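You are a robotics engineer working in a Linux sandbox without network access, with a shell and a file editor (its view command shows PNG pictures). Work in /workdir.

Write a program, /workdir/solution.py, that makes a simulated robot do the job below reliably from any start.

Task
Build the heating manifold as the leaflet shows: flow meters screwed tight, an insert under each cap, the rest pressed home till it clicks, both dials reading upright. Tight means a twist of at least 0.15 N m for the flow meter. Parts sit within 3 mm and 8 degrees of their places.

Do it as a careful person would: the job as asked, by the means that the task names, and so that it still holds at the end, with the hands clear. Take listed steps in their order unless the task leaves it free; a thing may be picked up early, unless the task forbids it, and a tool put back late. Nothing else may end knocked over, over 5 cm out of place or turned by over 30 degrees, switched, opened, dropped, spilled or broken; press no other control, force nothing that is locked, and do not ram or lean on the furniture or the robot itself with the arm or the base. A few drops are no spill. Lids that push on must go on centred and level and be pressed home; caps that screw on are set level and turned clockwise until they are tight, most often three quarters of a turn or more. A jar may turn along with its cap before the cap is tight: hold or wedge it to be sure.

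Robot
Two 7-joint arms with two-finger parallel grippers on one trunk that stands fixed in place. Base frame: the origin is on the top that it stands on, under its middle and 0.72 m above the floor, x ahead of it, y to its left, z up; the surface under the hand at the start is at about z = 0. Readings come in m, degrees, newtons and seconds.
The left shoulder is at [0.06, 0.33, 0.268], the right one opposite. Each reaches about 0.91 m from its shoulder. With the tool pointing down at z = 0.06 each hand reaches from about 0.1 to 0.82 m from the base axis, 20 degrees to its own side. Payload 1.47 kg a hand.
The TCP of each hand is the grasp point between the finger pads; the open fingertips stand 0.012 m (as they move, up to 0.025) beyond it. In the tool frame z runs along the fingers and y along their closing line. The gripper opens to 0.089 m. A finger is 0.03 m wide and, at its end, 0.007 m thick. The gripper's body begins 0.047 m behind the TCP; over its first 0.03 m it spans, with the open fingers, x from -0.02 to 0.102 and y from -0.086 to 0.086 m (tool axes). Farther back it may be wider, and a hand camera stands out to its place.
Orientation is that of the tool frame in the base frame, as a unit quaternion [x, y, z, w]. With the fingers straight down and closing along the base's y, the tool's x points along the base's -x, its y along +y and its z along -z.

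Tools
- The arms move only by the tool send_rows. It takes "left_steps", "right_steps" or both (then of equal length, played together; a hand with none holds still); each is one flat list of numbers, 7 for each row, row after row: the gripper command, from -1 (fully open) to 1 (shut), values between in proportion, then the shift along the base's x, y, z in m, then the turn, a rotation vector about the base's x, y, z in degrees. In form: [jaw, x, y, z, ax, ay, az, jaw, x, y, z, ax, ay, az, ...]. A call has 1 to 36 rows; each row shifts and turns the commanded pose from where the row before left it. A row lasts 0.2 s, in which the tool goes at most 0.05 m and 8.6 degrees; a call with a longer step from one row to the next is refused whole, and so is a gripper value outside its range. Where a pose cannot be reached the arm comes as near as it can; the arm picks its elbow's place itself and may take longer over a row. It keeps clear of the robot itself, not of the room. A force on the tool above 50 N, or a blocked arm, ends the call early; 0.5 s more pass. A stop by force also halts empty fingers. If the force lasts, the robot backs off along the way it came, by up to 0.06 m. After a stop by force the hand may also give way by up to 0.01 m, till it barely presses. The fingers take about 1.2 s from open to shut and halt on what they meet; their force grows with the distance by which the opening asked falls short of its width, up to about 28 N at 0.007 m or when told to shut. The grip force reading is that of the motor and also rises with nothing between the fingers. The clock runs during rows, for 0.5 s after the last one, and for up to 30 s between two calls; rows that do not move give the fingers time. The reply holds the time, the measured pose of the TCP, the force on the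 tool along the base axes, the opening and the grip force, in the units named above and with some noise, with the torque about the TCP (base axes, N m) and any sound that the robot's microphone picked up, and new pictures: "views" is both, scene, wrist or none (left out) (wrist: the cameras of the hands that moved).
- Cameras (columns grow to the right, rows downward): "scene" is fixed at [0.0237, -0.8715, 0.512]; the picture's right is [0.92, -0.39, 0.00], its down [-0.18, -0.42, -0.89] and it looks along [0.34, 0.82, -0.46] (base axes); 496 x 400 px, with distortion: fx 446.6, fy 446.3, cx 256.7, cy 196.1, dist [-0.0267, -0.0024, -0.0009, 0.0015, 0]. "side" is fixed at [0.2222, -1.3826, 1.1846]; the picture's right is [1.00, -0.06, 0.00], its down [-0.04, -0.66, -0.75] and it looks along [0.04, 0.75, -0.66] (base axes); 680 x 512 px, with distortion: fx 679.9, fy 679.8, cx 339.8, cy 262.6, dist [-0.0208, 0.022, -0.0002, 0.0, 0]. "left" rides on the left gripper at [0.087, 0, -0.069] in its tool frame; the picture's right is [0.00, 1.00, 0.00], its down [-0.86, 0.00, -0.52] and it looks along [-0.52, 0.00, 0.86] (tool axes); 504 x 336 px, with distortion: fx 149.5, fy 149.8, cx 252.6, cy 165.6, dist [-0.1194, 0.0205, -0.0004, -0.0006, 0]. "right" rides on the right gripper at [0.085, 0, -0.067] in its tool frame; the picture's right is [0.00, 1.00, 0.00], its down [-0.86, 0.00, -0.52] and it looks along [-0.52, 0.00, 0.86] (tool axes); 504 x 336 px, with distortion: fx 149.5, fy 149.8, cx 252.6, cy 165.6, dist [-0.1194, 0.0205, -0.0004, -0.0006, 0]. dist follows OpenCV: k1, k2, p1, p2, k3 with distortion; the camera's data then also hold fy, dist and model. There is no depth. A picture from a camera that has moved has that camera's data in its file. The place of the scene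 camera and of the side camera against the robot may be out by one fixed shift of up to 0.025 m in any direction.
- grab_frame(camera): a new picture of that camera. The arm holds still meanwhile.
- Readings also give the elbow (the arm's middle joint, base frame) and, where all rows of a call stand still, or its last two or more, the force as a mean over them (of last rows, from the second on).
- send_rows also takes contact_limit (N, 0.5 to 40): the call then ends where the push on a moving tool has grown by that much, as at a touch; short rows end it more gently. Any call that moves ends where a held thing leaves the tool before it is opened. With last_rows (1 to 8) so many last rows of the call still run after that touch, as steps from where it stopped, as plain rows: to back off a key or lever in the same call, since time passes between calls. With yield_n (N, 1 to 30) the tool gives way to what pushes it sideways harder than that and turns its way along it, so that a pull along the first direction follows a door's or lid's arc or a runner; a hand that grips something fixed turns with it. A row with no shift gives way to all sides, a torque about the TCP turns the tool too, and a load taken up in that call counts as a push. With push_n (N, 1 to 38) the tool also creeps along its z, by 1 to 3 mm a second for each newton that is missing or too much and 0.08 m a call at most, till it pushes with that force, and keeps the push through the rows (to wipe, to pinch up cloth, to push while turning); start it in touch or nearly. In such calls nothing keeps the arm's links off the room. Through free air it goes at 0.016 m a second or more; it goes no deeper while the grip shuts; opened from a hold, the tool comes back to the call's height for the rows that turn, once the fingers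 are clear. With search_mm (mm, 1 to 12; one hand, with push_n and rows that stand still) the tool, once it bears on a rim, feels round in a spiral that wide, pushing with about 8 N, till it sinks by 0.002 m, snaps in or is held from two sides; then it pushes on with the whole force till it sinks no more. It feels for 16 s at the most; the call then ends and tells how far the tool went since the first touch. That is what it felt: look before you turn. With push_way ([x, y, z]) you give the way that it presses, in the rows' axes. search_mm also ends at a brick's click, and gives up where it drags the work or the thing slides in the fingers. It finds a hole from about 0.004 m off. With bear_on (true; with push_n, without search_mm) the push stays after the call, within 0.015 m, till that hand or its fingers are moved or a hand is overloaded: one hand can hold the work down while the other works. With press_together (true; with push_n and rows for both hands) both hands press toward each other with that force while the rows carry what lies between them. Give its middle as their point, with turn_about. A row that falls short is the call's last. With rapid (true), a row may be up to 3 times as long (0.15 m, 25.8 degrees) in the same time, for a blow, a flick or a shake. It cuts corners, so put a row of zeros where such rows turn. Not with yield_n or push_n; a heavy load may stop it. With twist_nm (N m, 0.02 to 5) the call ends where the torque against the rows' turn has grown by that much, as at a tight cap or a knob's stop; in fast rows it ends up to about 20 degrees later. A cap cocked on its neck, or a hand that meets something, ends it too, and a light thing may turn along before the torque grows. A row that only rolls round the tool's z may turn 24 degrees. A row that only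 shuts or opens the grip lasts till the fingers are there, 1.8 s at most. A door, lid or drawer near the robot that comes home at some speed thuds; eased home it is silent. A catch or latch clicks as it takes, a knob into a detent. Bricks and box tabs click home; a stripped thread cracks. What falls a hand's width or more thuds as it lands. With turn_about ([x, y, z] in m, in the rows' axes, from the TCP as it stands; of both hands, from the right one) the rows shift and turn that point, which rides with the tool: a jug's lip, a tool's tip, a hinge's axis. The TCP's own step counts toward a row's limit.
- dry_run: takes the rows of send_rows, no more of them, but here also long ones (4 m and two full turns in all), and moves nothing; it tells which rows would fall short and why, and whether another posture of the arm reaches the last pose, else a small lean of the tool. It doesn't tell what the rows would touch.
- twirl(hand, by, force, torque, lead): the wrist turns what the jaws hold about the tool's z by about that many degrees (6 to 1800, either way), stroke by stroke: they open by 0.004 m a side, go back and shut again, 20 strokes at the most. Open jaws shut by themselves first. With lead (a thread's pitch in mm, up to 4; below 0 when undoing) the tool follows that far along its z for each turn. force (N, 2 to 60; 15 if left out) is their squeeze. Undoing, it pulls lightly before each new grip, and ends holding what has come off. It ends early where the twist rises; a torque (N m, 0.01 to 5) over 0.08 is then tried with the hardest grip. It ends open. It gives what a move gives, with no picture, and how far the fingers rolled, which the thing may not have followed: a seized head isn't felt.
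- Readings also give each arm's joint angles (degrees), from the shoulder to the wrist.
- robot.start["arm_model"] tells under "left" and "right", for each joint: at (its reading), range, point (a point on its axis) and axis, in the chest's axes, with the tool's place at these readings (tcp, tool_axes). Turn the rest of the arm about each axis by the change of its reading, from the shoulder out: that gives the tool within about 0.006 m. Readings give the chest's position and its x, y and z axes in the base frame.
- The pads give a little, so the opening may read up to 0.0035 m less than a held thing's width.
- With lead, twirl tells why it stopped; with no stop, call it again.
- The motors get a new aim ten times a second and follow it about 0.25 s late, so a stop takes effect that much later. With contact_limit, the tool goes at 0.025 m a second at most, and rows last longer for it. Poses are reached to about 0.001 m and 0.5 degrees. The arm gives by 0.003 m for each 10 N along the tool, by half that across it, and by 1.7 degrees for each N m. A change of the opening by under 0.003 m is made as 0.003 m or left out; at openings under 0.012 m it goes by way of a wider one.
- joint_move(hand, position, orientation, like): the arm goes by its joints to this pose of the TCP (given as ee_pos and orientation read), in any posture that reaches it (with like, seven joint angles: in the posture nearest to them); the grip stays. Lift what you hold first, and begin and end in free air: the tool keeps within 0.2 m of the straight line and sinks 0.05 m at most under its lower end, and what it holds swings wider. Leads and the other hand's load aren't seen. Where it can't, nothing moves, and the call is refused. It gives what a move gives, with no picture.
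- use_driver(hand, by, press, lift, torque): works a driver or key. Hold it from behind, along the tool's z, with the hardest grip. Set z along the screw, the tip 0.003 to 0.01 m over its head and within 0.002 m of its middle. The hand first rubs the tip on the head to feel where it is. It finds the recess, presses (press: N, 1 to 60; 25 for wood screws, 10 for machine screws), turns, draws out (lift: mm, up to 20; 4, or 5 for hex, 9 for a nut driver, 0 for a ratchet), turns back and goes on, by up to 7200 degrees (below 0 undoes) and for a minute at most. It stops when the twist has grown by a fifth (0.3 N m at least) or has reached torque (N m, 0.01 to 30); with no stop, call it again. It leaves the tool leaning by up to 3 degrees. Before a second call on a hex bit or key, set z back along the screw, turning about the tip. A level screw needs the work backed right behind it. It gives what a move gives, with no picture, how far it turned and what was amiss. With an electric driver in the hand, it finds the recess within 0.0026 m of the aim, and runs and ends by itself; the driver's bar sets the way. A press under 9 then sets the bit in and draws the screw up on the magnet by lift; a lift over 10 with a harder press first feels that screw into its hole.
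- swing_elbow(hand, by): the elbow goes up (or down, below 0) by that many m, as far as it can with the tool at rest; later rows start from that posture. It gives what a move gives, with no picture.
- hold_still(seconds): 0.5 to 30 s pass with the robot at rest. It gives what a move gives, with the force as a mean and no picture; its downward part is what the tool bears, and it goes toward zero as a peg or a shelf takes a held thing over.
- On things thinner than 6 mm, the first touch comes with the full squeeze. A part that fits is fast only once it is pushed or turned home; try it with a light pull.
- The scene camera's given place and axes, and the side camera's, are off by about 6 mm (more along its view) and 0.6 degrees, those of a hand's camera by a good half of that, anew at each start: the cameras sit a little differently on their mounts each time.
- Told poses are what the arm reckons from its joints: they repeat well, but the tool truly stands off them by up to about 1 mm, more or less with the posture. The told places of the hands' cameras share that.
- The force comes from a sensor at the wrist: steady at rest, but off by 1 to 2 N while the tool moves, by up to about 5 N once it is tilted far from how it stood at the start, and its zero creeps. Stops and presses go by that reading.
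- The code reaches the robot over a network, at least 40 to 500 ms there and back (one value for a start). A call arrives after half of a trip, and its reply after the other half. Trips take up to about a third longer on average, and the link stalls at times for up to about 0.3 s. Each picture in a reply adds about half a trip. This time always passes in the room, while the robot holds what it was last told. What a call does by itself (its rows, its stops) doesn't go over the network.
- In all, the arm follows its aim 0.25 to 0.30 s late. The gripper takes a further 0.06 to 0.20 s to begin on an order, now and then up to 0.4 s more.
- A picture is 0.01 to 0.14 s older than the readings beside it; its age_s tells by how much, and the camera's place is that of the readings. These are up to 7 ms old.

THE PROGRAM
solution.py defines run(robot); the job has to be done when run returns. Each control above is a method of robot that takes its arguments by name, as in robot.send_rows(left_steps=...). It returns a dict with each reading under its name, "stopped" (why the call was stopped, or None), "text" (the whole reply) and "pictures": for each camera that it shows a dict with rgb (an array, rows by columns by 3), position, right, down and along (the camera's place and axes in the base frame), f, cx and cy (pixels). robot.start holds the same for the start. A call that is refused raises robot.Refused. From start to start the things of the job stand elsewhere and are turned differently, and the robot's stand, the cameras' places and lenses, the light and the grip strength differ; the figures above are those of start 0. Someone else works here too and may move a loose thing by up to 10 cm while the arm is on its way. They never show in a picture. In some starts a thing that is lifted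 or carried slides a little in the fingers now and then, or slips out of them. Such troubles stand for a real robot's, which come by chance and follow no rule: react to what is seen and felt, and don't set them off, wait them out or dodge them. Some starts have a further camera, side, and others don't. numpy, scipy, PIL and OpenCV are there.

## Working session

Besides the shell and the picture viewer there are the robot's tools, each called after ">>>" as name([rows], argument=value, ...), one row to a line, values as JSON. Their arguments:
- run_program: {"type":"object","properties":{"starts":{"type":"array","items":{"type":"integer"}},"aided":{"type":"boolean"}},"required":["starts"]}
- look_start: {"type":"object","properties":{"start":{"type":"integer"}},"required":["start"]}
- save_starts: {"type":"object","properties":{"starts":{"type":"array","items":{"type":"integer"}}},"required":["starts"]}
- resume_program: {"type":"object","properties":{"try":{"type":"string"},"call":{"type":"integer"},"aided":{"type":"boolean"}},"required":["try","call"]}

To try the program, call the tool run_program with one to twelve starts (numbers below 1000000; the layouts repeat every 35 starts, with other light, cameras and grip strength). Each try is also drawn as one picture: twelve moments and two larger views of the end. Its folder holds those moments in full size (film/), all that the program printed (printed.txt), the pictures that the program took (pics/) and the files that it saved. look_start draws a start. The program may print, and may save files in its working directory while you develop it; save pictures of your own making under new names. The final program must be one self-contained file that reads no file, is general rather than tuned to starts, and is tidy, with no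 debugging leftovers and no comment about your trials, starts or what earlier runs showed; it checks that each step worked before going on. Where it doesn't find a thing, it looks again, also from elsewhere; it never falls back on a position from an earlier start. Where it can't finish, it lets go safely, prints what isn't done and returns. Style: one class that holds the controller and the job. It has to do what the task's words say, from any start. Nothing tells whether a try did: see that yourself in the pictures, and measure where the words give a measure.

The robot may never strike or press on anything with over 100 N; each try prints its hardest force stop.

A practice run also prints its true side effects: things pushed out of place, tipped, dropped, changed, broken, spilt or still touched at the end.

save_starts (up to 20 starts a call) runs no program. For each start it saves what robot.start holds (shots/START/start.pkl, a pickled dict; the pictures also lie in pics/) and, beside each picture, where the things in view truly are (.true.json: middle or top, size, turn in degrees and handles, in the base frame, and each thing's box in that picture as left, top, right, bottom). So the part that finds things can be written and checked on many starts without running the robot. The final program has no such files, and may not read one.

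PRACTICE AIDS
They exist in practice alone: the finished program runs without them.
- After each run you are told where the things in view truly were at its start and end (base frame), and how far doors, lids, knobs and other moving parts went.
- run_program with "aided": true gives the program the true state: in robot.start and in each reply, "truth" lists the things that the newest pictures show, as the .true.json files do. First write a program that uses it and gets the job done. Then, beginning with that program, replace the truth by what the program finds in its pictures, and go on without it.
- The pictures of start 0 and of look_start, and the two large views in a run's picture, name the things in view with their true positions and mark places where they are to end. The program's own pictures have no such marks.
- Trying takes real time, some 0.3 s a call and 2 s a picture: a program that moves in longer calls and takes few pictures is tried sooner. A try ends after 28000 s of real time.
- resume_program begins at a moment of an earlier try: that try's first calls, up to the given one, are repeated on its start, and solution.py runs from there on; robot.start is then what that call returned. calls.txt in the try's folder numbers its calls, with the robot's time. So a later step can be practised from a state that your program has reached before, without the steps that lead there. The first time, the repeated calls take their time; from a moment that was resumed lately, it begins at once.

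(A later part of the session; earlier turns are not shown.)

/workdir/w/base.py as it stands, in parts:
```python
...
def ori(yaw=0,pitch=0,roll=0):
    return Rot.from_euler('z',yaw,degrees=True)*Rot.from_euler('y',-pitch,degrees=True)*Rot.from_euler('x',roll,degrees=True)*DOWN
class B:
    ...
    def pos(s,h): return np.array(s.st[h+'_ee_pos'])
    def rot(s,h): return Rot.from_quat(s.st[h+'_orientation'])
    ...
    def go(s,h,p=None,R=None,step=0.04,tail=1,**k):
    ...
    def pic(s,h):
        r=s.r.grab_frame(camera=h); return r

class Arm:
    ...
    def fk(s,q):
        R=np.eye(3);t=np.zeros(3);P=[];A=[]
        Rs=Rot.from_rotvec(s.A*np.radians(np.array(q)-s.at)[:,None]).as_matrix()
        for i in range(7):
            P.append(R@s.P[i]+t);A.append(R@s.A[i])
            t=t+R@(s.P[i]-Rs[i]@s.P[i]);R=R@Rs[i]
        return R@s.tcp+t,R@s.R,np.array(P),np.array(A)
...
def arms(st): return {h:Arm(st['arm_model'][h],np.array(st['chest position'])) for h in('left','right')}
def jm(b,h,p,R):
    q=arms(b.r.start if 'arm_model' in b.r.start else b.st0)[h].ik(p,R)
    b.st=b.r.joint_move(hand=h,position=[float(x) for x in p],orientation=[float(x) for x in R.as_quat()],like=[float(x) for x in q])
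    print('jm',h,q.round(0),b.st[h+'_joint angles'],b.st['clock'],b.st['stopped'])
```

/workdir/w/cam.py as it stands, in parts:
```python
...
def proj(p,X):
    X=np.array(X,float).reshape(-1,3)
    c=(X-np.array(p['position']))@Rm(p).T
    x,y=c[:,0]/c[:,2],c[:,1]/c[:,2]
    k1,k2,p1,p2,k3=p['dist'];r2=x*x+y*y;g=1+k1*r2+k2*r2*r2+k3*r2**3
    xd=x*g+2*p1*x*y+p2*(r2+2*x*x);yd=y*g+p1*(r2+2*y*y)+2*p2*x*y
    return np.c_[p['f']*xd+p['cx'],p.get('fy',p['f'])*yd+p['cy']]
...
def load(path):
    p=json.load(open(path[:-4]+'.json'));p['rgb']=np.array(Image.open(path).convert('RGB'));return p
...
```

```bash
cd /workdir/w; cat > t3.py <<'E'
import json,glob,pickle,numpy as np
man=pickle.load(open('man.pkl','rb'))
T={}
for s in range(35):
    th={}
    for f in glob.glob(f'../shots/{s}/pics/*.true.json'):
        for t in json.load(open(f))['things']: th[(t['name'],tuple(t['centre']))]=t
    T[s]=list(th.values())
pickle.dump(T,open('truth.pkl','wb'))
for s in sorted(range(35),key=lambda s:round(man[s][1]*20)):
    o=f'{s:2d} yc={man[s][1]:.2f}'
    for n,tag in (('flow meter','fm'),('valve insert','in'),('air vent','av'),('red thermometer','th'),('red handle','rh'),('blue valve cap','cap')):
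        P=np.array([t['centre'][:2] for t in T[s] if t['name']==n])
        l=np.hypot(P[:,0]-.06,P[:,1]-.33)*100;r=np.hypot(P[:,0]-.06,P[:,1]+.33)*100
        if tag=='cap': o+=' cap '+' '.join(f'{a:.0f}/{b:.0f}' for a,b in zip(l,r))
        elif tag in('fm','in'): o+=f' {tag} L{l.min():.0f}-{l.max():.0f} R{r.min():.0f}-{r.max():.0f}'
        else: o+=f' {tag} L{l.max():.0f} R{r.min():.0f}'
    print(o)
E
python3 t3.py
```

```text
18 yc=-0.19 fm L27-41 R54-61 in L24-40 R48-56 av L96 R25 th L92 R27 rh L81 R32 cap 83/24 71/14 86/29 74/24
26 yc=-0.19 fm L27-31 R39-55 in L21-26 R41-57 av L97 R31 th L90 R27 rh L87 R34 cap 74/12 70/15 78/31 78/22
 1 yc=-0.10 fm L35-41 R60-77 in L29-36 R61-77 av L93 R36 th L83 R30 rh L74 R30 cap 73/18 55/17 74/24 65/27
 2 yc=-0.10 fm L31-37 R62-79 in L25-32 R63-79 av L89 R21 th L81 R17 rh L70 R30 cap 59/10 64/14 73/13 69/25
 6 yc=-0.09 fm L31-41 R69-76 in L26-37 R63-71 av L92 R35 th L83 R29 rh L73 R40 cap 70/11 56/14 70/17 62/17
20 yc=-0.09 fm L35-43 R63-80 in L29-39 R64-81 av L90 R25 th L81 R19 rh L80 R40 cap 74/19 60/17 82/32 69/25
23 yc=-0.09 fm L25-38 R64-70 in L21-35 R58-65 av L90 R27 th L82 R22 rh L74 R30 cap 68/10 56/13 80/35 66/29
24 yc=-0.09 fm L32-34 R58-74 in L26-29 R57-74 av L92 R30 th L86 R27 rh L76 R29 cap 65/28 60/18 72/18 69/24
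33 yc=-0.09 fm L26-32 R56-72 in L20-27 R58-74 av L87 R19 th L79 R15 rh L80 R40 cap 72/13 63/17 79/27 54/17
 0 yc=-0.04 fm L23-25 R66-80 in L17-19 R63-78 av L86 R31 th L77 R25 rh L71 R39 cap 54/13 62/12 73/31 61/28
 7 yc=-0.05 fm L23-32 R65-75 in L17-28 R60-71 av L89 R30 th L80 R24 rh L65 R32 cap 69/11 62/12 62/20 67/24
22 yc=-0.05 fm L23-25 R68-82 in L17-20 R64-79 av L84 R21 th L75 R15 rh L67 R39 cap 61/10 62/15 69/15 68/26
 5 yc=0.01 fm L24-32 R70-86 in L18-28 R69-86 av L82 R22 th L75 R17 rh L60 R33 cap 55/14 46/21 59/18 66/29
10 yc=0.00 fm L26-31 R63-76 in L20-26 R59-73 av L81 R20 th L74 R15 rh L71 R43 cap 50/18 53/21 67/20 57/26
12 yc=0.01 fm L24-30 R69-80 in L18-25 R64-75 av L84 R34 th L75 R28 rh L68 R31 cap 53/14 42/25 65/16 59/29
27 yc=0.01 fm L35-36 R69-83 in L29-30 R66-81 av L81 R22 th L76 R18 rh L64 R30 cap 65/17 50/17 51/22 58/24
17 yc=0.12 fm L33-34 R81-92 in L27-29 R76-88 av L75 R36 th L66 R30 rh L60 R44 cap 54/17 45/22 56/26 37/33
21 yc=0.10 fm L29-32 R81-94 in L23-27 R77-90 av L78 R36 th L69 R30 rh L56 R35 cap 48/20 46/26 56/26 48/32
28 yc=0.11 fm L14-31 R76-91 in L14-31 R79-93 av L77 R36 th L69 R30 rh L55 R46 cap 48/22 32/35 59/31 48/31
 3 yc=0.21 fm L27-39 R87-103 in L23-36 R85-101 av L63 R28 th L54 R27 rh L47 R42 cap 40/30 32/39 49/34 41/39
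 8 yc=0.20 fm L20-36 R82-98 in L19-36 R84-100 av L62 R30 th L53 R27 rh L46 R45 cap 44/31 39/36 48/36 41/41
11 yc=0.21 fm L29-35 R87-99 in L23-31 R83-96 av L67 R34 th L58 R33 rh L50 R38 cap 33/35 44/45 41/29 39/38
19 yc=0.20 fm L25-32 R84-97 in L19-28 R80-93 av L65 R27 th L56 R28 rh L46 R41 cap 41/26 31/36 40/36 42/39
25 yc=0.20 fm L21-36 R83-99 in L18-34 R82-99 av L66 R28 th L57 R30 rh L47 R58 cap 38/29 31/40 50/48 44/35
29 yc=0.21 fm L27-34 R86-98 in L21-29 R82-95 av L65 R31 th L56 R27 rh L44 R45 cap 43/25 32/35 46/29 40/38
30 yc=0.20 fm L25-35 R86-100 in L19-32 R83-98 av L68 R36 th L59 R30 rh L44 R45 cap 37/32 25/41 48/30 39/36
32 yc=0.21 fm L25-37 R83-99 in L20-34 R82-98 av L66 R32 th L56 R32 rh L42 R46 cap 46/26 36/34 50/39 39/39
34 yc=0.20 fm L24-37 R84-100 in L20-34 R83-99 av L66 R28 th L57 R26 rh L49 R38 cap 31/37 36/37 43/32 42/46
 4 yc=0.31 fm L47-50 R101-111 in L41-45 R96-107 av L53 R23 th L43 R29 rh L35 R53 cap 22/45 17/54 37/36 27/44
 9 yc=0.30 fm L26-43 R91-106 in L29-44 R94-108 av L58 R38 th L48 R38 rh L44 R45 cap 24/45 30/43 39/39 43/56
13 yc=0.30 fm L19-36 R83-98 in L21-36 R86-101 av L52 R33 th L44 R32 rh L39 R52 cap 22/48 31/54 48/45 29/42
14 yc=0.30 fm L40-48 R98-111 in L34-44 R94-108 av L49 R29 th L43 R27 rh L47 R65 cap 25/43 26/48 42/43 36/53
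15 yc=0.31 fm L31-46 R94-110 in L29-44 R93-110 av L51 R23 th L42 R28 rh L37 R53 cap 28/43 15/52 42/55 39/45
16 yc=0.30 fm L37-42 R95-106 in L31-37 R90-101 av L53 R26 th L44 R32 rh L43 R46 cap 33/38 20/50 39/42 32/49
31 yc=0.31 fm L25-41 R88-105 in L24-40 R89-105 av L50 R24 th L41 R31 rh L37 R53 cap 35/38 22/45 43/55 30/43
```

```bash
cd /workdir/w; cat >> base.py <<'E'
def ik2(s,p,R,q3,flip,fix=2):
    R=R.as_matrix();p=np.array(p,float)
    az=np.degrees(np.arctan2(*(p-s.P[0])[1::-1]))
    yaw=np.degrees(np.arctan2(-R[1,0],-R[0,0]))
    q=np.array([s.sg*az-q3,-20,q3,150,flip,-40 if abs(flip)>100 else 40,(s.sg*(az-yaw)+flip)%360-180.])
    idx=[i for i in range(7) if i!=fix]
    for it in range(100):
        x,Rq,P,A=s.fk(q)
        e=np.r_[p-x,0.3*Rot.from_matrix(R@Rq.T).as_rotvec()]
        if np.linalg.norm(e)<2e-4: return (q+180)%360-180+np.array([0,0,0,360*(q[3]>180),0,0,0])
        J=np.c_[np.cross(A,x-P),0.3*A].T[:,idx]
        d=np.degrees(J.T@np.linalg.solve(J@J.T+1e-4*np.eye(6),e))
        q[idx]+=d*min(1,20/np.abs(d).max())
    return None
E
python3 - <<'E'
from base import *
np.set_printoptions(precision=3,suppress=True,linewidth=150)
a=arms(pickle.load(open('../shots/0/start.pkl','rb')))['right']
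for r in (0.11,0.14,0.18,0.22):
  for z in (0.03,0.13):
    for q5 in (45,90,120,150):
        q=ik2(a,[0.06+r,-0.33,z],ori(90),0,q5,fix=4)
        print(r,z,q5,None if q is None else (q.round(0),a.fk(q)[2][3],a.fk(q)[2][5]))
E
```

```text
0.11 0.03 45 None
0.11 0.03 90 (array([ -79.,  101.,   89.,  185.,   90., -101.,   16.]), array([ 0.168, -0.601,  0.211]), array([ 0.149, -0.257,  0.277]))
0.11 0.03 120 (array([ 87., -44., -60., 181., 120., -44.,  -2.]), array([ 0.096, -0.517,  0.496]), array([ 0.173, -0.254,  0.277]))
0.11 0.03 150 (array([ 56., -20., -38., 174., 150., -25., -43.]), array([ 0.052, -0.4  ,  0.557]), array([ 0.222, -0.274,  0.277]))
0.11 0.13 45 (array([ -68., -131.,   44.,  178.,   45.,  133.,   24.]), array([ 0.002, -0.089,  0.102]), array([ 0.139, -0.261,  0.377]))
0.11 0.13 90 None
0.11 0.13 120 None
0.11 0.13 150 (array([ 65., -51., -34., 169., 150., -61., -32.]), array([-0.   , -0.525,  0.485]), array([ 0.211, -0.266,  0.377]))
0.14 0.03 45 (array([ -5., -70.,  40., 195.,  45.,  59.,  74.]), array([-0.198, -0.275,  0.407]), array([ 0.127, -0.309,  0.277]))
0.14 0.03 90 (array([ -20., -101.,   92.,  191.,   90.,  101.,   59.]), array([-0.193, -0.184,  0.209]), array([ 0.135, -0.291,  0.277]))
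0.14 0.03 120 (array([ 90., -38., -66., 174., 120., -40.,  -9.]), array([ 0.107, -0.493,  0.512]), array([ 0.212, -0.255,  0.277]))
0.14 0.03 150 (array([ 66., -16., -52., 168., 150., -25., -47.]), array([ 0.079, -0.39 ,  0.559]), array([ 0.256, -0.278,  0.277]))
0.14 0.13 45 (array([ -46., -104.,   45.,  178.,   45.,  105.,   45.]), array([-0.117, -0.093,  0.233]), array([ 0.146, -0.276,  0.377]))
0.14 0.13 90 None
0.14 0.13 120 None
0.14 0.13 150 (array([ 62., -42., -38., 163., 150., -56., -41.]), array([ 0.011, -0.49 ,  0.514]), array([ 0.25 , -0.272,  0.377]))
0.18 0.03 45 (array([-20., -41.,  41., 185.,  45.,  37.,  65.]), array([-0.081, -0.243,  0.516]), array([ 0.171, -0.298,  0.277]))
0.18 0.03 90 (array([ -46., -100.,   90.,  180.,   90.,  100.,   44.]), array([-0.102, -0.086,  0.215]), array([ 0.187, -0.275,  0.277]))
0.18 0.03 120 (array([ 97., -34., -78., 166., 120., -40., -15.]), array([ 0.13 , -0.479,  0.516]), array([ 0.26 , -0.257,  0.277]))
0.18 0.03 150 (array([ 91., -13., -79., 160., 150., -26., -51.]), array([ 0.112, -0.385,  0.556]), array([ 0.299, -0.282,  0.277]))
0.18 0.13 45 (array([-43., -82.,  45., 174.,  45.,  86.,  51.]), array([-0.123, -0.108,  0.346]), array([ 0.181, -0.282,  0.377]))
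0.18 0.13 90 None
0.18 0.13 120 (array([106., -86., -60., 164., 120., -94.,   3.]), array([ 0.186, -0.596,  0.314]), array([ 0.236, -0.254,  0.377]))
0.18 0.13 150 (array([ 65., -33., -47., 156., 150., -52., -47.]), array([ 0.041, -0.463,  0.534]), array([ 0.295, -0.278,  0.377]))
0.22 0.03 45 (array([-34., -29.,  50., 176.,  45.,  31.,  62.]), array([-0.011, -0.235,  0.541]), array([ 0.213, -0.294,  0.277]))
0.22 0.03 90 (array([-61., -98.,  89., 171.,  90.,  98.,  38.]), array([-0.037, -0.052,  0.227]), array([ 0.233, -0.27 ,  0.277]))
0.22 0.03 120 (array([106., -35., -89., 157., 120., -41., -20.]), array([ 0.156, -0.475,  0.51 ]), array([ 0.306, -0.258,  0.277]))
0.22 0.03 150 (array([ 116.,  -14., -106.,  152.,  150.,  -28.,  -53.]), array([ 0.142, -0.384,  0.549]), array([ 0.341, -0.285,  0.277]))
0.22 0.13 45 (array([-46., -66.,  48., 169.,  45.,  74.,  53.]), array([-0.089, -0.121,  0.419]), array([ 0.219, -0.284,  0.377]))
0.22 0.13 90 None
0.22 0.13 120 (array([102., -70., -66., 155., 120., -82., -11.]), array([ 0.164, -0.581,  0.389]), array([ 0.294, -0.255,  0.377]))
0.22 0.13 150 (array([ 75., -27., -59., 148., 150., -51., -51.]), array([ 0.076, -0.446,  0.542]), array([ 0.339, -0.282,  0.377]))
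```

```bash
cd /workdir; cat w/base.py > solution.py; cat >> solution.py <<'E'
def run(robot):
    b=B(robot);h='right';a=arms(robot.start)[h]
    az=-20
    def P(r,z): return [0.06+r*np.cos(np.radians(az)),-0.33+r*np.sin(np.radians(az)),z]
    jm(b,h,P(0.35,0.25),ori(az+180))
    for q5 in (160,-160):
      for r in (0.26,0.18,0.14,0.12,0.10):
        for yaw in (180,90,-90) if r<0.15 else (90,):
            R=ori(az+yaw);q=ik2(a,P(r,0.11),R,0,q5,fix=4)
            print('--',q5,r,yaw,None if q is None else q.round(0))
            if q is None or abs(q[6])>174: continue
            try:
                b.st=robot.joint_move(hand=h,position=P(r,0.11),orientation=[float(x) for x in R.as_quat()],like=[float(x) for x in q])
            except robot.Refused as e:
                print('refused',str(e)[:200]); continue
            print(b.st['clock'],b.st['right_joint angles'],b.st['stopped'])
            t=robot.dry_run(right_steps=[-1,0,0,-0.08,0,0,0])['text']; print(t[:250])
            if 'every' in t:
                b.go(h,P(r,0.03),R,step=0.015); print('  err',((b.pos(h)-P(r,0.03))*1000).round(1),(b.rot(h)*R.inv()).as_rotvec(degrees=True).round(1),b.st['clock'],b.st['right_joint angles'],b.st['stopped'])
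                if r==0.12 and yaw==90: b.pic('scene')
                b.go(h,P(r,0.11))
      jm(b,h,P(0.35,0.25),ori(az+180))
E
```

```text
(no output)
```

>>> run_program(starts=[15])

```text
start 15: the program ran to its end; ended at 67 s after 43 calls; force stops 0; side effects: none; picture: runs/007_start15/film.png
truly, at the start (base frame, m): valve insert middle [0.169, 0.76, 0.024], turned -90.0 degrees; valve insert middle [0.169, 0.705, 0.024], turned -90.0 degrees; valve insert middle [0.168, 0.65, 0.024], turned -90.0 degrees; valve insert middle [0.168, 0.595, 0.024], turned -90.0 degrees; flow meter middle [0.229, 0.76, 0.044], turned -90.0 degrees; blue valve cap middle [0.179, 0.078, 0.015], turned -93.0 degrees; flow meter middle [0.229, 0.705, 0.044], turned -90.0 degrees; blue valve cap middle [0.113, 0.192, 0.015], turned -100.0 degrees; flow meter middle [0.228, 0.65, 0.044], turned -90.0 degrees; blue valve cap middle [0.41, 0.098, 0.015], turned -82.0 degrees; flow meter middle [0.228, 0.595, 0.044], turned -90.0 degrees; blue valve cap middle [0.321, 0.039, 0.015], turned -64.0 degrees; air vent middle [0.234, -0.09, 0.043], turned -106.0 degrees; red thermometer middle [0.175, -0.073, 0.023], turned -106.0 degrees; red handle middle [0.355, 0.111, 0.01], turned -70.0 degrees; air vent middle [0.215, -0.159, 0.043], turned -106.0 degrees
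truly, at the end (base frame, m): valve insert middle [0.169, 0.76, 0.024], turned -90.0 degrees; valve insert middle [0.169, 0.705, 0.024], turned -90.0 degrees; valve insert middle [0.168, 0.65, 0.024], turned -90.0 degrees; valve insert middle [0.168, 0.595, 0.024], turned -90.0 degrees; flow meter middle [0.229, 0.76, 0.044], turned -90.0 degrees; blue valve cap middle [0.179, 0.078, 0.015], turned -93.0 degrees; flow meter middle [0.229, 0.705, 0.044], turned -90.0 degrees; blue valve cap middle [0.113, 0.192, 0.015], turned -100.0 degrees; flow meter middle [0.228, 0.65, 0.044], turned -90.0 degrees; blue valve cap middle [0.41, 0.098, 0.015], turned -82.0 degrees; flow meter middle [0.228, 0.595, 0.044], turned -90.0 degrees; blue valve cap middle [0.321, 0.039, 0.015], turned -64.0 degrees; air vent middle [0.234, -0.09, 0.043], turned -106.0 degrees; red thermometer middle [0.175, -0.073, 0.023], turned -106.0 degrees; red handle middle [0.355, 0.111, 0.01], turned -70.0 degrees; air vent middle [0.215, -0.159, 0.043], turned -106.0 degrees
nd no way there; nothing moved
-- 160 0.14 -90 [ 23. -30. -29. 163. 160. -46. 121.]
refused it found no way there; nothing moved
-- 160 0.12 180 [  22.  -35.  -26.  167.  160.  -47. -146.]
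refused it found no way there; nothing moved
-- 160 0.12 90 [ 22. -35. -26. 167. 160. -47. -56.]
refused it found no way there; nothing moved
-- 160 0.12 -90 [ 22. -35. -26. 167. 160. -47. 124.]
refused it found no way there; nothing moved
-- 160 0.1 180 [  22.  -41.  -23.  170.  160.  -50. -143.]
refused it found no way there; nothing moved
-- 160 0.1 90 [ 22. -41. -23. 170. 160. -50. -52.]
refused it found no way there; nothing moved
-- 160 0.1 -90 [ 23. -41. -23. 170. 160. -50. 128.]
refused it found no way there; nothing moved
jm right [-20. -24.   0. 137.  -0.  67.  -0.] [-19.6, -24.1, -0.4, 136.8, -0.1, 67.3, 0.1] 33.2 None
-- -160 0.26 90 [-112.  -14.   83.  140. -160.  -44. -114.]
37.5 [-111.3, -13.1, 82.8, 139.8, -160.9, -43.4, -112.9] None
every row is in reach
  err [-0.3  0.  -0.2] [-0.1 -0.1  0. ] 40.2 [-145.1, -21.1, 113.7, 144.8, -142.0, -32.1, -133.5] None
-- -160 0.18 90 [ -70.  -22.   39.  156. -160.  -44. -118.]
43.9 [-67.7, -21.1, 37.9, 155.3, -161.6, -43.2, -115.3] None
every row is in reach
  err [-0.4  0.2  0.2] [ 0.2 -0.3  0. ] 46.6 [-75.2, -1.4, 53.5, 157.7, -176.5, -23.0, -95.0] None
-- -160 0.14 180 [ -63.  -30.   29.  163. -160.  -46.  149.]
54.5 [-64.6, -30.4, 30.7, 162.9, -159.2, -45.9, 147.5] None
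every row is in reach
  err [-0.3  1.2 -0.7] [ 0.1 -0.4 -0.2] 57.3 [-71.0, -11.2, 41.1, 166.7, -160.0, -22.7, 151.3] None
-- -160 0.14 90 [ -63.  -30.   29.  163. -160.  -46. -121.]
refused it found no way there; nothing moved
-- -160 0.14 -90 [ -63.  -30.   29.  163. -160.  -46.   59.]
refused it found no way there; nothing moved
-- -160 0.12 180 [ -62.  -35.   26.  167. -160.  -47.  146.]
refused it found no way there; nothing moved
-- -160 0.12 90 [ -62.  -35.   26.  167. -160.  -47. -124.]
refused it found no way there; nothing moved
-- -160 0.12 -90 [ -62.  -35.   26.  167. -160.  -47.   56.]
refused it found no way there; nothing moved
-- -160 0.1 180 [ -63.  -41.   24.  170. -160.  -50.  142.]
refused it found no way there; nothing moved
-- -160 0.1 90 [ -63.  -41.   24.  170. -160.  -50. -128.]
refused it found no way there; nothing moved
-- -160 0.1 -90 [ -63.  -41.   24.  170. -160.  -50.   52.]
refused it found no way there; nothing moved
jm right [-20. -24.   0. 137.  -0.  67.  -0.] [-20.1, -24.0, 0.0, 136.6, 0.1, 67.5, 0.1] 66.5 None
```

```bash
cd /workdir; head -22 runs/007_start15/printed.txt | cut -c1-250
```

```text
jm right [-20. -24.   0. 137.  -0.  67.  -0.] [-18.2, -24.1, -1.6, 136.6, -0.7, 67.6, 0.7] 3.5 None
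-- 160 0.26 90 [ 72. -14. -83. 140. 160. -44. -66.]
7.8 [72.7, -16.3, -82.5, 140.1, 156.7, -44.5, -62.4] None
every row is in reach
  err [-0.   0.1  0.2] [ 0.2 -0.1  0. ] 10.5 [103.1, -22.8, -110.9, 145.0, 139.1, -33.3, -43.6] None
-- 160 0.18 90 [ 30. -22. -39. 156. 160. -44. -62.]
14.0 [31.4, -22.2, -40.4, 155.5, 159.7, -43.7, -61.8] None
every row is in reach
  err [-0.  -0.3 -0.2] [-0.4 -0.  -0. ] 16.8 [43.0, -1.1, -61.0, 157.5, 176.3, -23.0, -84.6] None
-- 160 0.14 180 [  23.  -30.  -29.  163.  160.  -46. -149.]
21.3 [25.9, -31.4, -31.0, 163.4, 158.2, -46.1, -145.6] None
every row is in reach
  err [0.  0.3 0.4] [-0.1  0.1  0.2] 24.1 [42.3, -13.7, -49.5, 167.0, 154.0, -24.4, -142.5] None
-- 160 0.14 90 [ 23. -30. -29. 163. 160. -46. -59.]
refused it found no way there; nothing moved
-- 160 0.14 -90 [ 23. -30. -29. 163. 160. -46. 121.]
refused it found no way there; nothing moved
-- 160 0.12 180 [  22.  -35.  -26.  167.  160.  -47. -146.]
refused it found no way there; nothing moved
-- 160 0.12 90 [ 22. -35. -26. 167. 160. -47. -56.]
refused it found no way there; nothing moved
-- 160 0.12 -90 [ 22. -35. -26. 167. 160. -47. 124.]
```

```bash
cd /workdir/w; cat > t4.py <<'E'
from cam import *
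P='../runs/006_start0/pics/'
def plane(f,o,u,v,ur,vr,res,grid):
    p=load(f);U,V=np.meshgrid(np.arange(*ur,res),np.arange(vr[1],vr[0],-res))
    uv=proj(p,np.array(o)+U[...,None]*np.array(u)+V[...,None]*np.array(v)).astype(np.float32).reshape(*U.shape,2)
    im=cv2.remap(p['rgb'],uv[...,0],uv[...,1],cv2.INTER_CUBIC);im=(255*(im/255.)**0.7).astype(np.uint8)
    for a in np.arange(np.ceil(ur[0]/grid)*grid,ur[1],grid):
        for b in np.arange(np.ceil(vr[0]/grid)*grid,vr[1],grid):
            cv2.circle(im,(int((a-ur[0])/res),int((vr[1]-b)/res)),1 if abs(a)+abs(b)>1e-6 else 3,(255,0,255),-1)
    return im
if __name__=='__main__':
    a=[plane(P+f+'_right.png',[0.36,0.12,0.22],[1,0,0],[0,0,1],(-0.09,0.13),(-0.04,0.16),0.0005,0.02) for f in ('011','014')]
    d=np.array([np.cos(np.radians(10)),np.sin(np.radians(10)),0])
    a+=[plane(P+'077_left.png',[0.301,0.284,0.085],d,[0,0,1],(-0.07,0.07),(0,0.10),0.00025,0.01)[:400],plane(P+'099_left.png',[0.242,0.273,0.088],d,[0,0,1],(-0.04,0.04),(0,0.10),0.00025,0.01)[:400]]
    b=[plane(P+'080_right.png',[0.36,0.03,0.195],[1,0,0],[0,0,1],(-0.03,0.03),(0,0.06),0.00015,0.01)[:400,:400],plane(P+'102_right.png',[0.36,0.03,0.198],[1,0,0],[0,0,1],(-0.03,0.03),(0,0.06),0.00015,0.01)[:400,:400]]
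    b+=[plane('../runs/005_start0/pics/047_right.png',[0.301,0.284,0.0],[-0.9,-0.43,0],[0,0,1],(-0.025,0.025),(0,0.1),0.00025,0.01)[:400],plane('../runs/004_start0/pics/044_right.png',[0.301,0.284,0.0],[0.7,-0.7,0],[0,0,1],(-0.025,0.025),(0,0.1),0.00025,0.01)[:400]]
    a=np.hstack([x[:400] for x in a]);b=np.hstack(b)
    im=np.zeros((800,a.shape[1],3),np.uint8);im[:400]=a;im[400:,:b.shape[1]]=b
    Image.fromarray(im).save('o.png')
E
python3 t4.py
```

```text
(no output)
```

View /workdir/w/o.png

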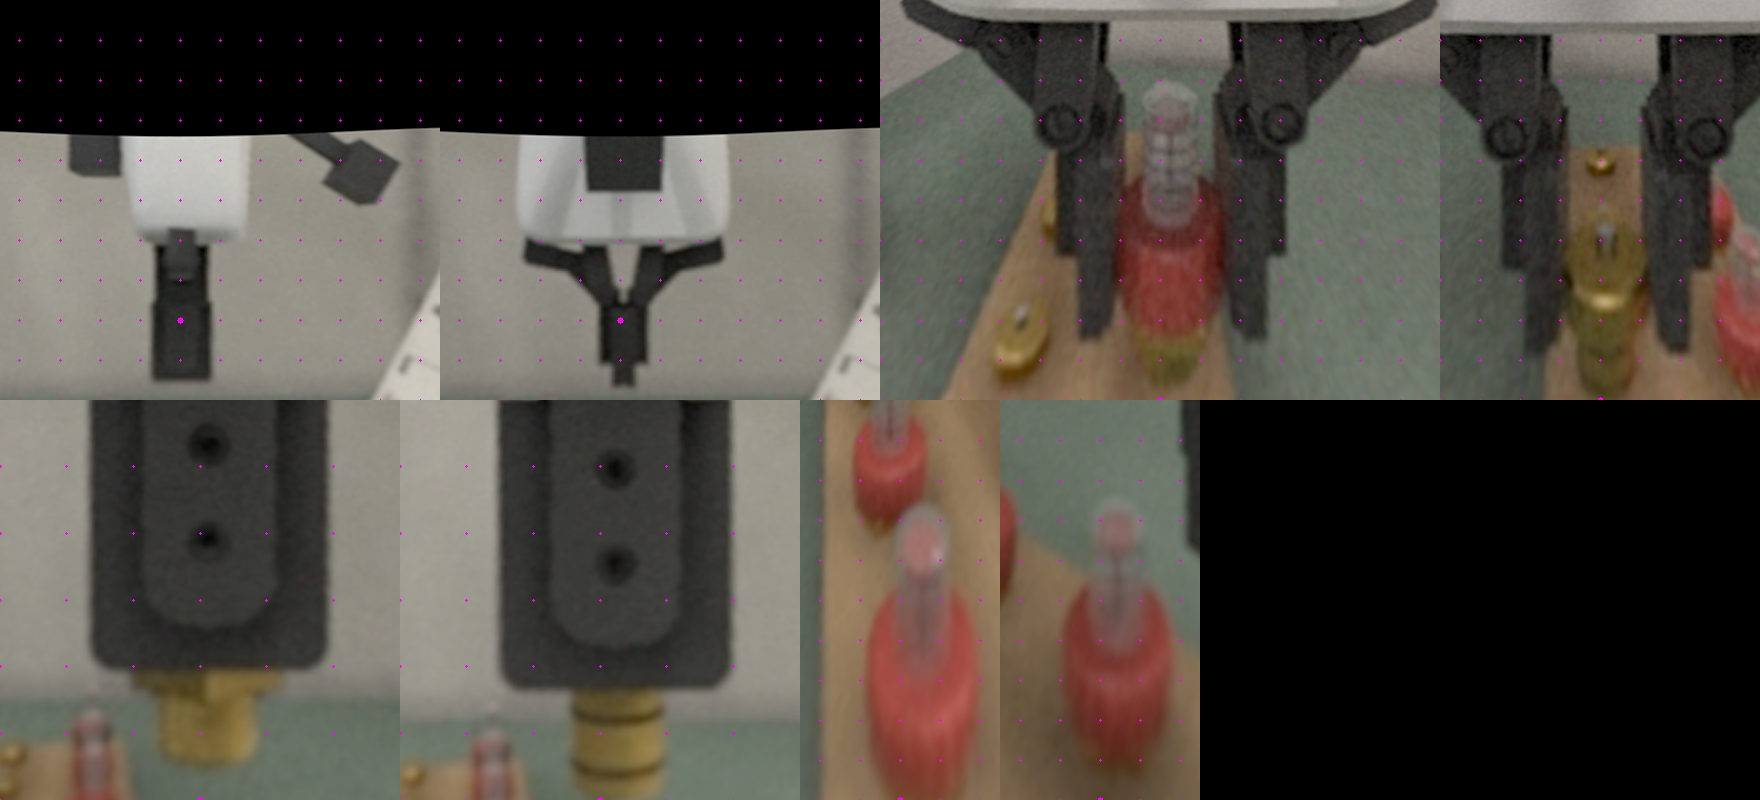

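```bash
cd /workdir/w; cat > vis.py <<'E'
from types import SimpleNamespace as Record
import cv2, json, glob, pickle
import numpy as np
from scipy.optimize import least_squares
from scipy.spatial.transform import Rotation
from PIL import Image
np.set_printoptions(precision=4,suppress=True,linewidth=170)
TINT = {'brass': (1.0, 0.0, -1.0), 'gilt': (-0.9, 1.9, -1.0), 'red': (1.0, -1.4, 0.0), 'blue': (-0.8, -0.2, 1.0),
        'black': (-0.33, -0.33, -0.33), 'white': (0.0, 0.0, 1.0)}
class Vis:
    def __init__(self): self.mount={'left':np.zeros(6),'right':np.zeros(6)}
    @staticmethod
    def disc(colour, radius, low, high, x=0.0, y=0.0):
        a = np.linspace(0, 2 * np.pi, 32, endpoint=False)
        ring = np.c_[x + radius * np.cos(a), y + radius * np.sin(a)]
        return colour, np.r_[np.c_[ring, np.full(32, low)], np.c_[ring, np.full(32, high)]]
    @staticmethod
    def box(colour, xs, ys, zs):
        return colour, np.array([(x, y, z) for x in xs for y in ys for z in zs], float)
    def make_view(self, hand, picture):
        rgb = picture['rgb'].astype(np.float32)
        white = np.median(rgb[-30:-5, 190:320].reshape(-1, 3), axis=0)
        rgb *= white.mean() / white
        return Record(hand=hand, rgb=cv2.GaussianBlur(rgb, (0, 0), 0.6), position=np.array(picture['position'], float),
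                      axes=np.array([picture[k] for k in ('right', 'down', 'along')], float),
                      focal=np.array([picture['f'], picture.get('fy', picture['f'])]),
                      centre=np.array([picture['cx'], picture['cy']]), dist=np.array(picture['dist'], float))
    def camera(self, view):
        m = self.mount[view.hand]
        return view.position + m[:3] @ view.axes, cv2.Rodrigues(m[3:])[0] @ view.axes
    def project(self, view, points):
        origin, axes = self.camera(view)
        c = (np.asarray(points) - origin) @ axes.T
        depth = np.maximum(c[..., 2], 0.2 * np.linalg.norm(c, axis=-1))
        x, y = c[..., 0] / depth, c[..., 1] / depth
        k1, k2, p1, p2, k3 = view.dist
        r2 = x * x + y * y
        g = 1 + r2 * (k1 + r2 * (k2 + r2 * k3))
        bent = np.stack([x * g + 2 * p1 * x * y + p2 * (r2 + 2 * x * x), y * g + p1 * (r2 + 2 * y * y) + 2 * p2 * x * y], -1)
        return bent * view.focal + view.centre
    @staticmethod
    def depth_inside(hull, uv):
        edge = np.roll(hull, -1, 0) - hull
        normal = np.c_[edge[:, 1], -edge[:, 0]] / (np.linalg.norm(edge, axis=1)[:, None] + 1e-9)
        return -((uv[:, None] - hull) * normal).sum(2).max(1)
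    def outline(self, view, shape, pose):
        p, R = pose
        origin = self.camera(view)[0]
        pieces = []
        for colour, local in shape:
            world = local @ R.T + p
            uv = self.project(view, world)
            if uv[:, 0].max() < 0 or uv[:, 0].min() > 504 or uv[:, 1].max() < 0 or uv[:, 1].min() > 262: continue
            ids = cv2.convexHull(uv.astype(np.float32), returnPoints=False).ravel()
            pieces.append((colour, local[ids], uv[ids], np.linalg.norm(world.mean(0) - origin)))
        out = []
        for i, (colour, local, hull, far) in enumerate(pieces):
            if colour is None or len(hull)<3: continue
            edge = np.roll(hull, -1, 0) - hull
            length = np.linalg.norm(edge, axis=1)
            run = np.r_[0, np.cumsum(length)]
            s = np.linspace(0, run[-1], int(np.clip(run[-1] / 2, 12, 80)), endpoint=False) + 0.3
            k = np.minimum(np.searchsorted(run, s, 'right') - 1, len(hull) - 1)
            t = ((s - run[k]) / (length[k] + 1e-9))[:, None]
            points = local[k] * (1 - t) + np.roll(local, -1, 0)[k] * t
            uv = self.project(view, points @ R.T + p)
            normal = np.c_[edge[k, 1], -edge[k, 0]] / (length[k, None] + 1e-9)
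            keep = (uv[:, 0] > 25) & (uv[:, 0] < 479) & (uv[:, 1] > 6) & (uv[:, 1] < getattr(view,'limit',185))
            for j, (other, _, cover, distance) in enumerate(pieces):
                if j != i and (other == colour or distance < far):
                    keep &= self.depth_inside(cover, uv) < -0.7
            out.append((colour, points[keep], uv[keep], normal[keep]))
        return out
    def edges(self, view, shape, pose, reach):
        steps = np.arange(-reach - 1, reach + 1.01, 0.5)
        rows = []
        for colour, points, uv, normal in self.outline(view, shape, pose):
            if not len(points): continue
            at = (uv[:, None] + normal[:, None] * steps[:, None]).astype(np.float32)
            rgb = cv2.remap(view.rgb, at[..., 0], at[..., 1], cv2.INTER_LINEAR, borderMode=cv2.BORDER_REPLICATE)
            value = rgb @ np.array(TINT[colour])
            if reach > 2 and colour not in ('black', 'white'):
                value = 100 * value / (rgb.max(2) + 15)
            fall = value[:, :-4] - value[:, 4:]
            k = np.clip(fall.argmax(1), 1, fall.shape[1] - 2)
            a, b, c = (fall[np.arange(len(k)), k + d] for d in (-1, 0, 1))
            good = (b >= a) & (b >= c) & (b > 5)
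            shift = steps[k + 2] + 0.25 * np.clip((c - a) / (2 * b - a - c + 1e-6), -1, 1)
            rows.append(np.c_[points, uv + normal * shift[:, None], normal, good * np.clip(b / 20, 0, 1)])
        return np.concatenate(rows) if rows else np.zeros((0, 8))
    def misfit(self, view, found, pose):
        uv = self.project(view, found[:, :3] @ pose[1].T + pose[0])
        return ((uv - found[:, 3:5]) * found[:, 5:7]).sum(1)
    def fit(self, views, shape, pose_of, start, spread, reaches=(6, 4, 3, 2, 1.5, 1.5)):
        x = start = np.array(start, float)
        spread = np.array(spread, float)
        for reach in reaches:
            found = [self.edges(v, shape, pose_of(x), reach) for v in views]
            def residual(u):
                pose = pose_of(start + u * spread)
                return np.concatenate([f[:, 7] * self.misfit(v, f, pose) for v, f in zip(views, found)] + [u * 0.7])
            x = start + spread * least_squares(residual, (x - start) / spread, loss='cauchy', f_scale=reach / 3, max_nfev=8).x
        pose = pose_of(x)
        err = np.concatenate([np.where(f[:, 7] > 0, np.abs(self.misfit(v, f, pose)), 9) for v, f in zip(views, found)])
        return x, (np.mean(err < 1.0) if len(err) else 0.0), len(err)
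    def load(self,f):
        p=json.load(open(f[:-4]+'.json'));p['rgb']=np.array(Image.open(f).convert('RGB'))
        return self.make_view('left' if 'left' in f else 'right',p)
    def draw(self,view,items,centre=None,half=40,sc=5):
        if centre is None: u0,v0,w,h=0,0,504,270
        else:
            c=self.project(view,np.array(centre));u0,v0,w,h=int(c[0])-half,int(c[1])-half,2*half,2*half
        im=cv2.warpAffine(np.clip(view.rgb*1.2,0,255).astype(np.uint8),np.float32([[sc,0,-u0*sc],[0,sc,-v0*sc]]),(int(w*sc),int(h*sc)),flags=cv2.INTER_CUBIC)
        for shape,pose in items:
            for _,_,uv,_ in self.outline(view,shape,pose):
                for u in uv: cv2.circle(im,(int(round((u[0]-u0)*sc)),int(round((u[1]-v0)*sc))),1 if sc>3 else 0,(0,255,255),-1)
        return im[::-1,::-1]
def rz(a): return Rotation.from_euler('z',a).as_matrix()
def sheet(ims,cols):
    H=max(i.shape[0] for i in ims);W=max(i.shape[1] for i in ims)
    o=np.zeros((H*((len(ims)+cols-1)//cols),W*cols,3),np.uint8)
    for k,i in enumerate(ims): o[(k//cols)*H:(k//cols)*H+i.shape[0],(k%cols)*W:(k%cols)*W+i.shape[1]]=i
    Image.fromarray(o).save('/workdir/w/o.png')
def shapefit(V,jobs,par,free,reaches=(3,2,2,1.5,1.5,1.5),prior=None):
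    """jobs: list of (view, build) with build(par)->(shape,pose). Piece points move with the parameters."""
    for reach in reaches:
        F=[]
        for v,build in jobs:
            shape,pose=build(par);f=V.edges(v,shape,pose,reach);f=f[f[:,7]>0]
            allp=np.concatenate([s[1] for s in shape])
            W=np.zeros((len(f),len(allp)));o=0;best=np.full(len(f),9.)
            for _,pts in shape:
                for k,q in enumerate(f[:,:3]):
                    if np.any(q<pts.min(0)-1e-6) or np.any(q>pts.max(0)+1e-6): continue
                    ids=np.argsort(np.linalg.norm(pts-q,axis=1))[:1];a=pts[ids[0]]
                    d=pts-a;t=np.clip((d@(q-a))/((d*d).sum(1)+1e-15),0,1);e=np.linalg.norm(a+d*t[:,None]-q,axis=1);j=e.argmin()
                    if e[j]<best[k]: best[k]=e[j];W[k]=0;W[k,o+ids[0]]+=1-t[j];W[k,o+j]+=t[j]
                o+=len(pts)
            ok=best<3e-4;F.append((f[ok],W[ok]))
        def res(x):
            p=dict(par);p.update(zip(free,x));r=[]
            for (v,build),(f,W) in zip(jobs,F):
                shape,pose=build(p);g=f.copy();g[:,:3]=W@np.concatenate([s[1] for s in shape]);r.append(V.misfit(v,g,pose)*f[:,7])
            if prior: r.append(prior(p))
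            return np.concatenate(r)
        s=least_squares(res,[par[k] for k in free],loss='cauchy',f_scale=0.5,x_scale=0.001,max_nfev=8);par.update(zip(free,s.x));res(s.x)
    print(len(s.fun),'med',np.median(np.abs(s.fun)).round(3),{k:round(float(par[k])*1000,2) for k in free})
E
cat > fit2.py <<'E'
from vis import *
V=Vis()
fs=[f for f in sorted(glob.glob('../runs/005_start0/pics/*.png')) if int(f.split('/')[-1][:3])>=47]
fs+=[f'../runs/004_start0/pics/0{n}_right.png' for n in (27,29,32,34,37,39,42,44,49,54)]
views=[V.load(f) for f in fs]
par=dict(x=0.32,y=-0.044,yaw=0,gap=0.13,pitch=0.055,zb=0.057,zf=0.068,zn=0.074,zs=0.066,rf=0.0135,rn=0.0135,rs=0.017,ys=0.21,sx=0.003,sy=0.005,s0=0.073,s1=0.083)
for h in ('left','right'):
    for k in range(6): par[f'{h}{k}']=0
def build(p):
    for h in ('left','right'): V.mount[h]=np.array([p[f'{h}{k}'] for k in range(6)],float)
    S=[]
    for i in range(4):
        y=(i-1.5)*p['pitch']
        S+=[V.disc('brass',p['rf'],p['zb'],p['zf'],p['gap']/2,y),V.disc('brass',p['rs'],p['zb'],p['zs'],-p['gap']/2,y),V.disc('brass',p['rn'],p['zs'],p['zn'],-p['gap']/2,y)]
    for s in (-1,1): S.append(V.box('brass',[s*p['gap']/2-p['sx'],s*p['gap']/2+p['sx']],[p['ys']-p['sy'],p['ys']+p['sy']],[p['s0'],p['s1']]))
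    return S,(np.array([p['x'],p['y'],0]),rz(p['yaw']))
prior=lambda p:[p[f'{h}{k}']/(0.003 if k<3 else 0.007) for h in ('left','right') for k in range(6)]
jobs=[(v,build) for v in views]
shapefit(V,jobs,par,['x','y','yaw']+[k for k in par if k[:4] in('left','righ')],(7,5,4,3),prior)
shapefit(V,jobs,par,list(par),prior=prior)
pickle.dump(par,open('par0.pkl','wb'))
S,pose=build(par)
sheet([V.draw(views[i],[(S,pose)],sc=1.9)[160:] for i in (2,6,10,12,15,16)],2)
E
time python3 fit2.py
```

```text
4683 med 0.441 {'x': 323.94, 'y': -43.09, 'yaw': 0.21, 'left0': 1.21, 'left1': -8.6, 'left2': 6.91, 'left3': 16.17, 'left4': -2.44, 'left5': -5.13, 'right0': -0.71, 'right1': -5.3, 'right2': -3.28, 'right3': 0.97, 'right4': 3.08, 'right5': -2.68}
4666 med 0.233 {'x': 323.91, 'y': -43.17, 'yaw': 0.03, 'gap': 130.08, 'pitch': 54.97, 'zb': 63.04, 'zf': 76.35, 'zn': 82.36, 'zs': 74.76, 'rf': 13.39, 'rn': 13.4, 'rs': 16.9, 'ys': 207.44, 'sx': 2.33, 'sy': 3.89, 's0': 82.06, 's1': 40.74, 'left0': 1.36, 'left1': -2.78, 'left2': -0.32, 'left3': 4.74, 'left4': -1.11, 'left5': -4.63, 'right0': -0.65, 'right1': -0.65, 'right2': -10.29, 'right3': -1.8, 'right4': 3.37, 'right5': -2.56}
real	0m30.482s
user	0m35.910s
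sys	0m0.253s
```

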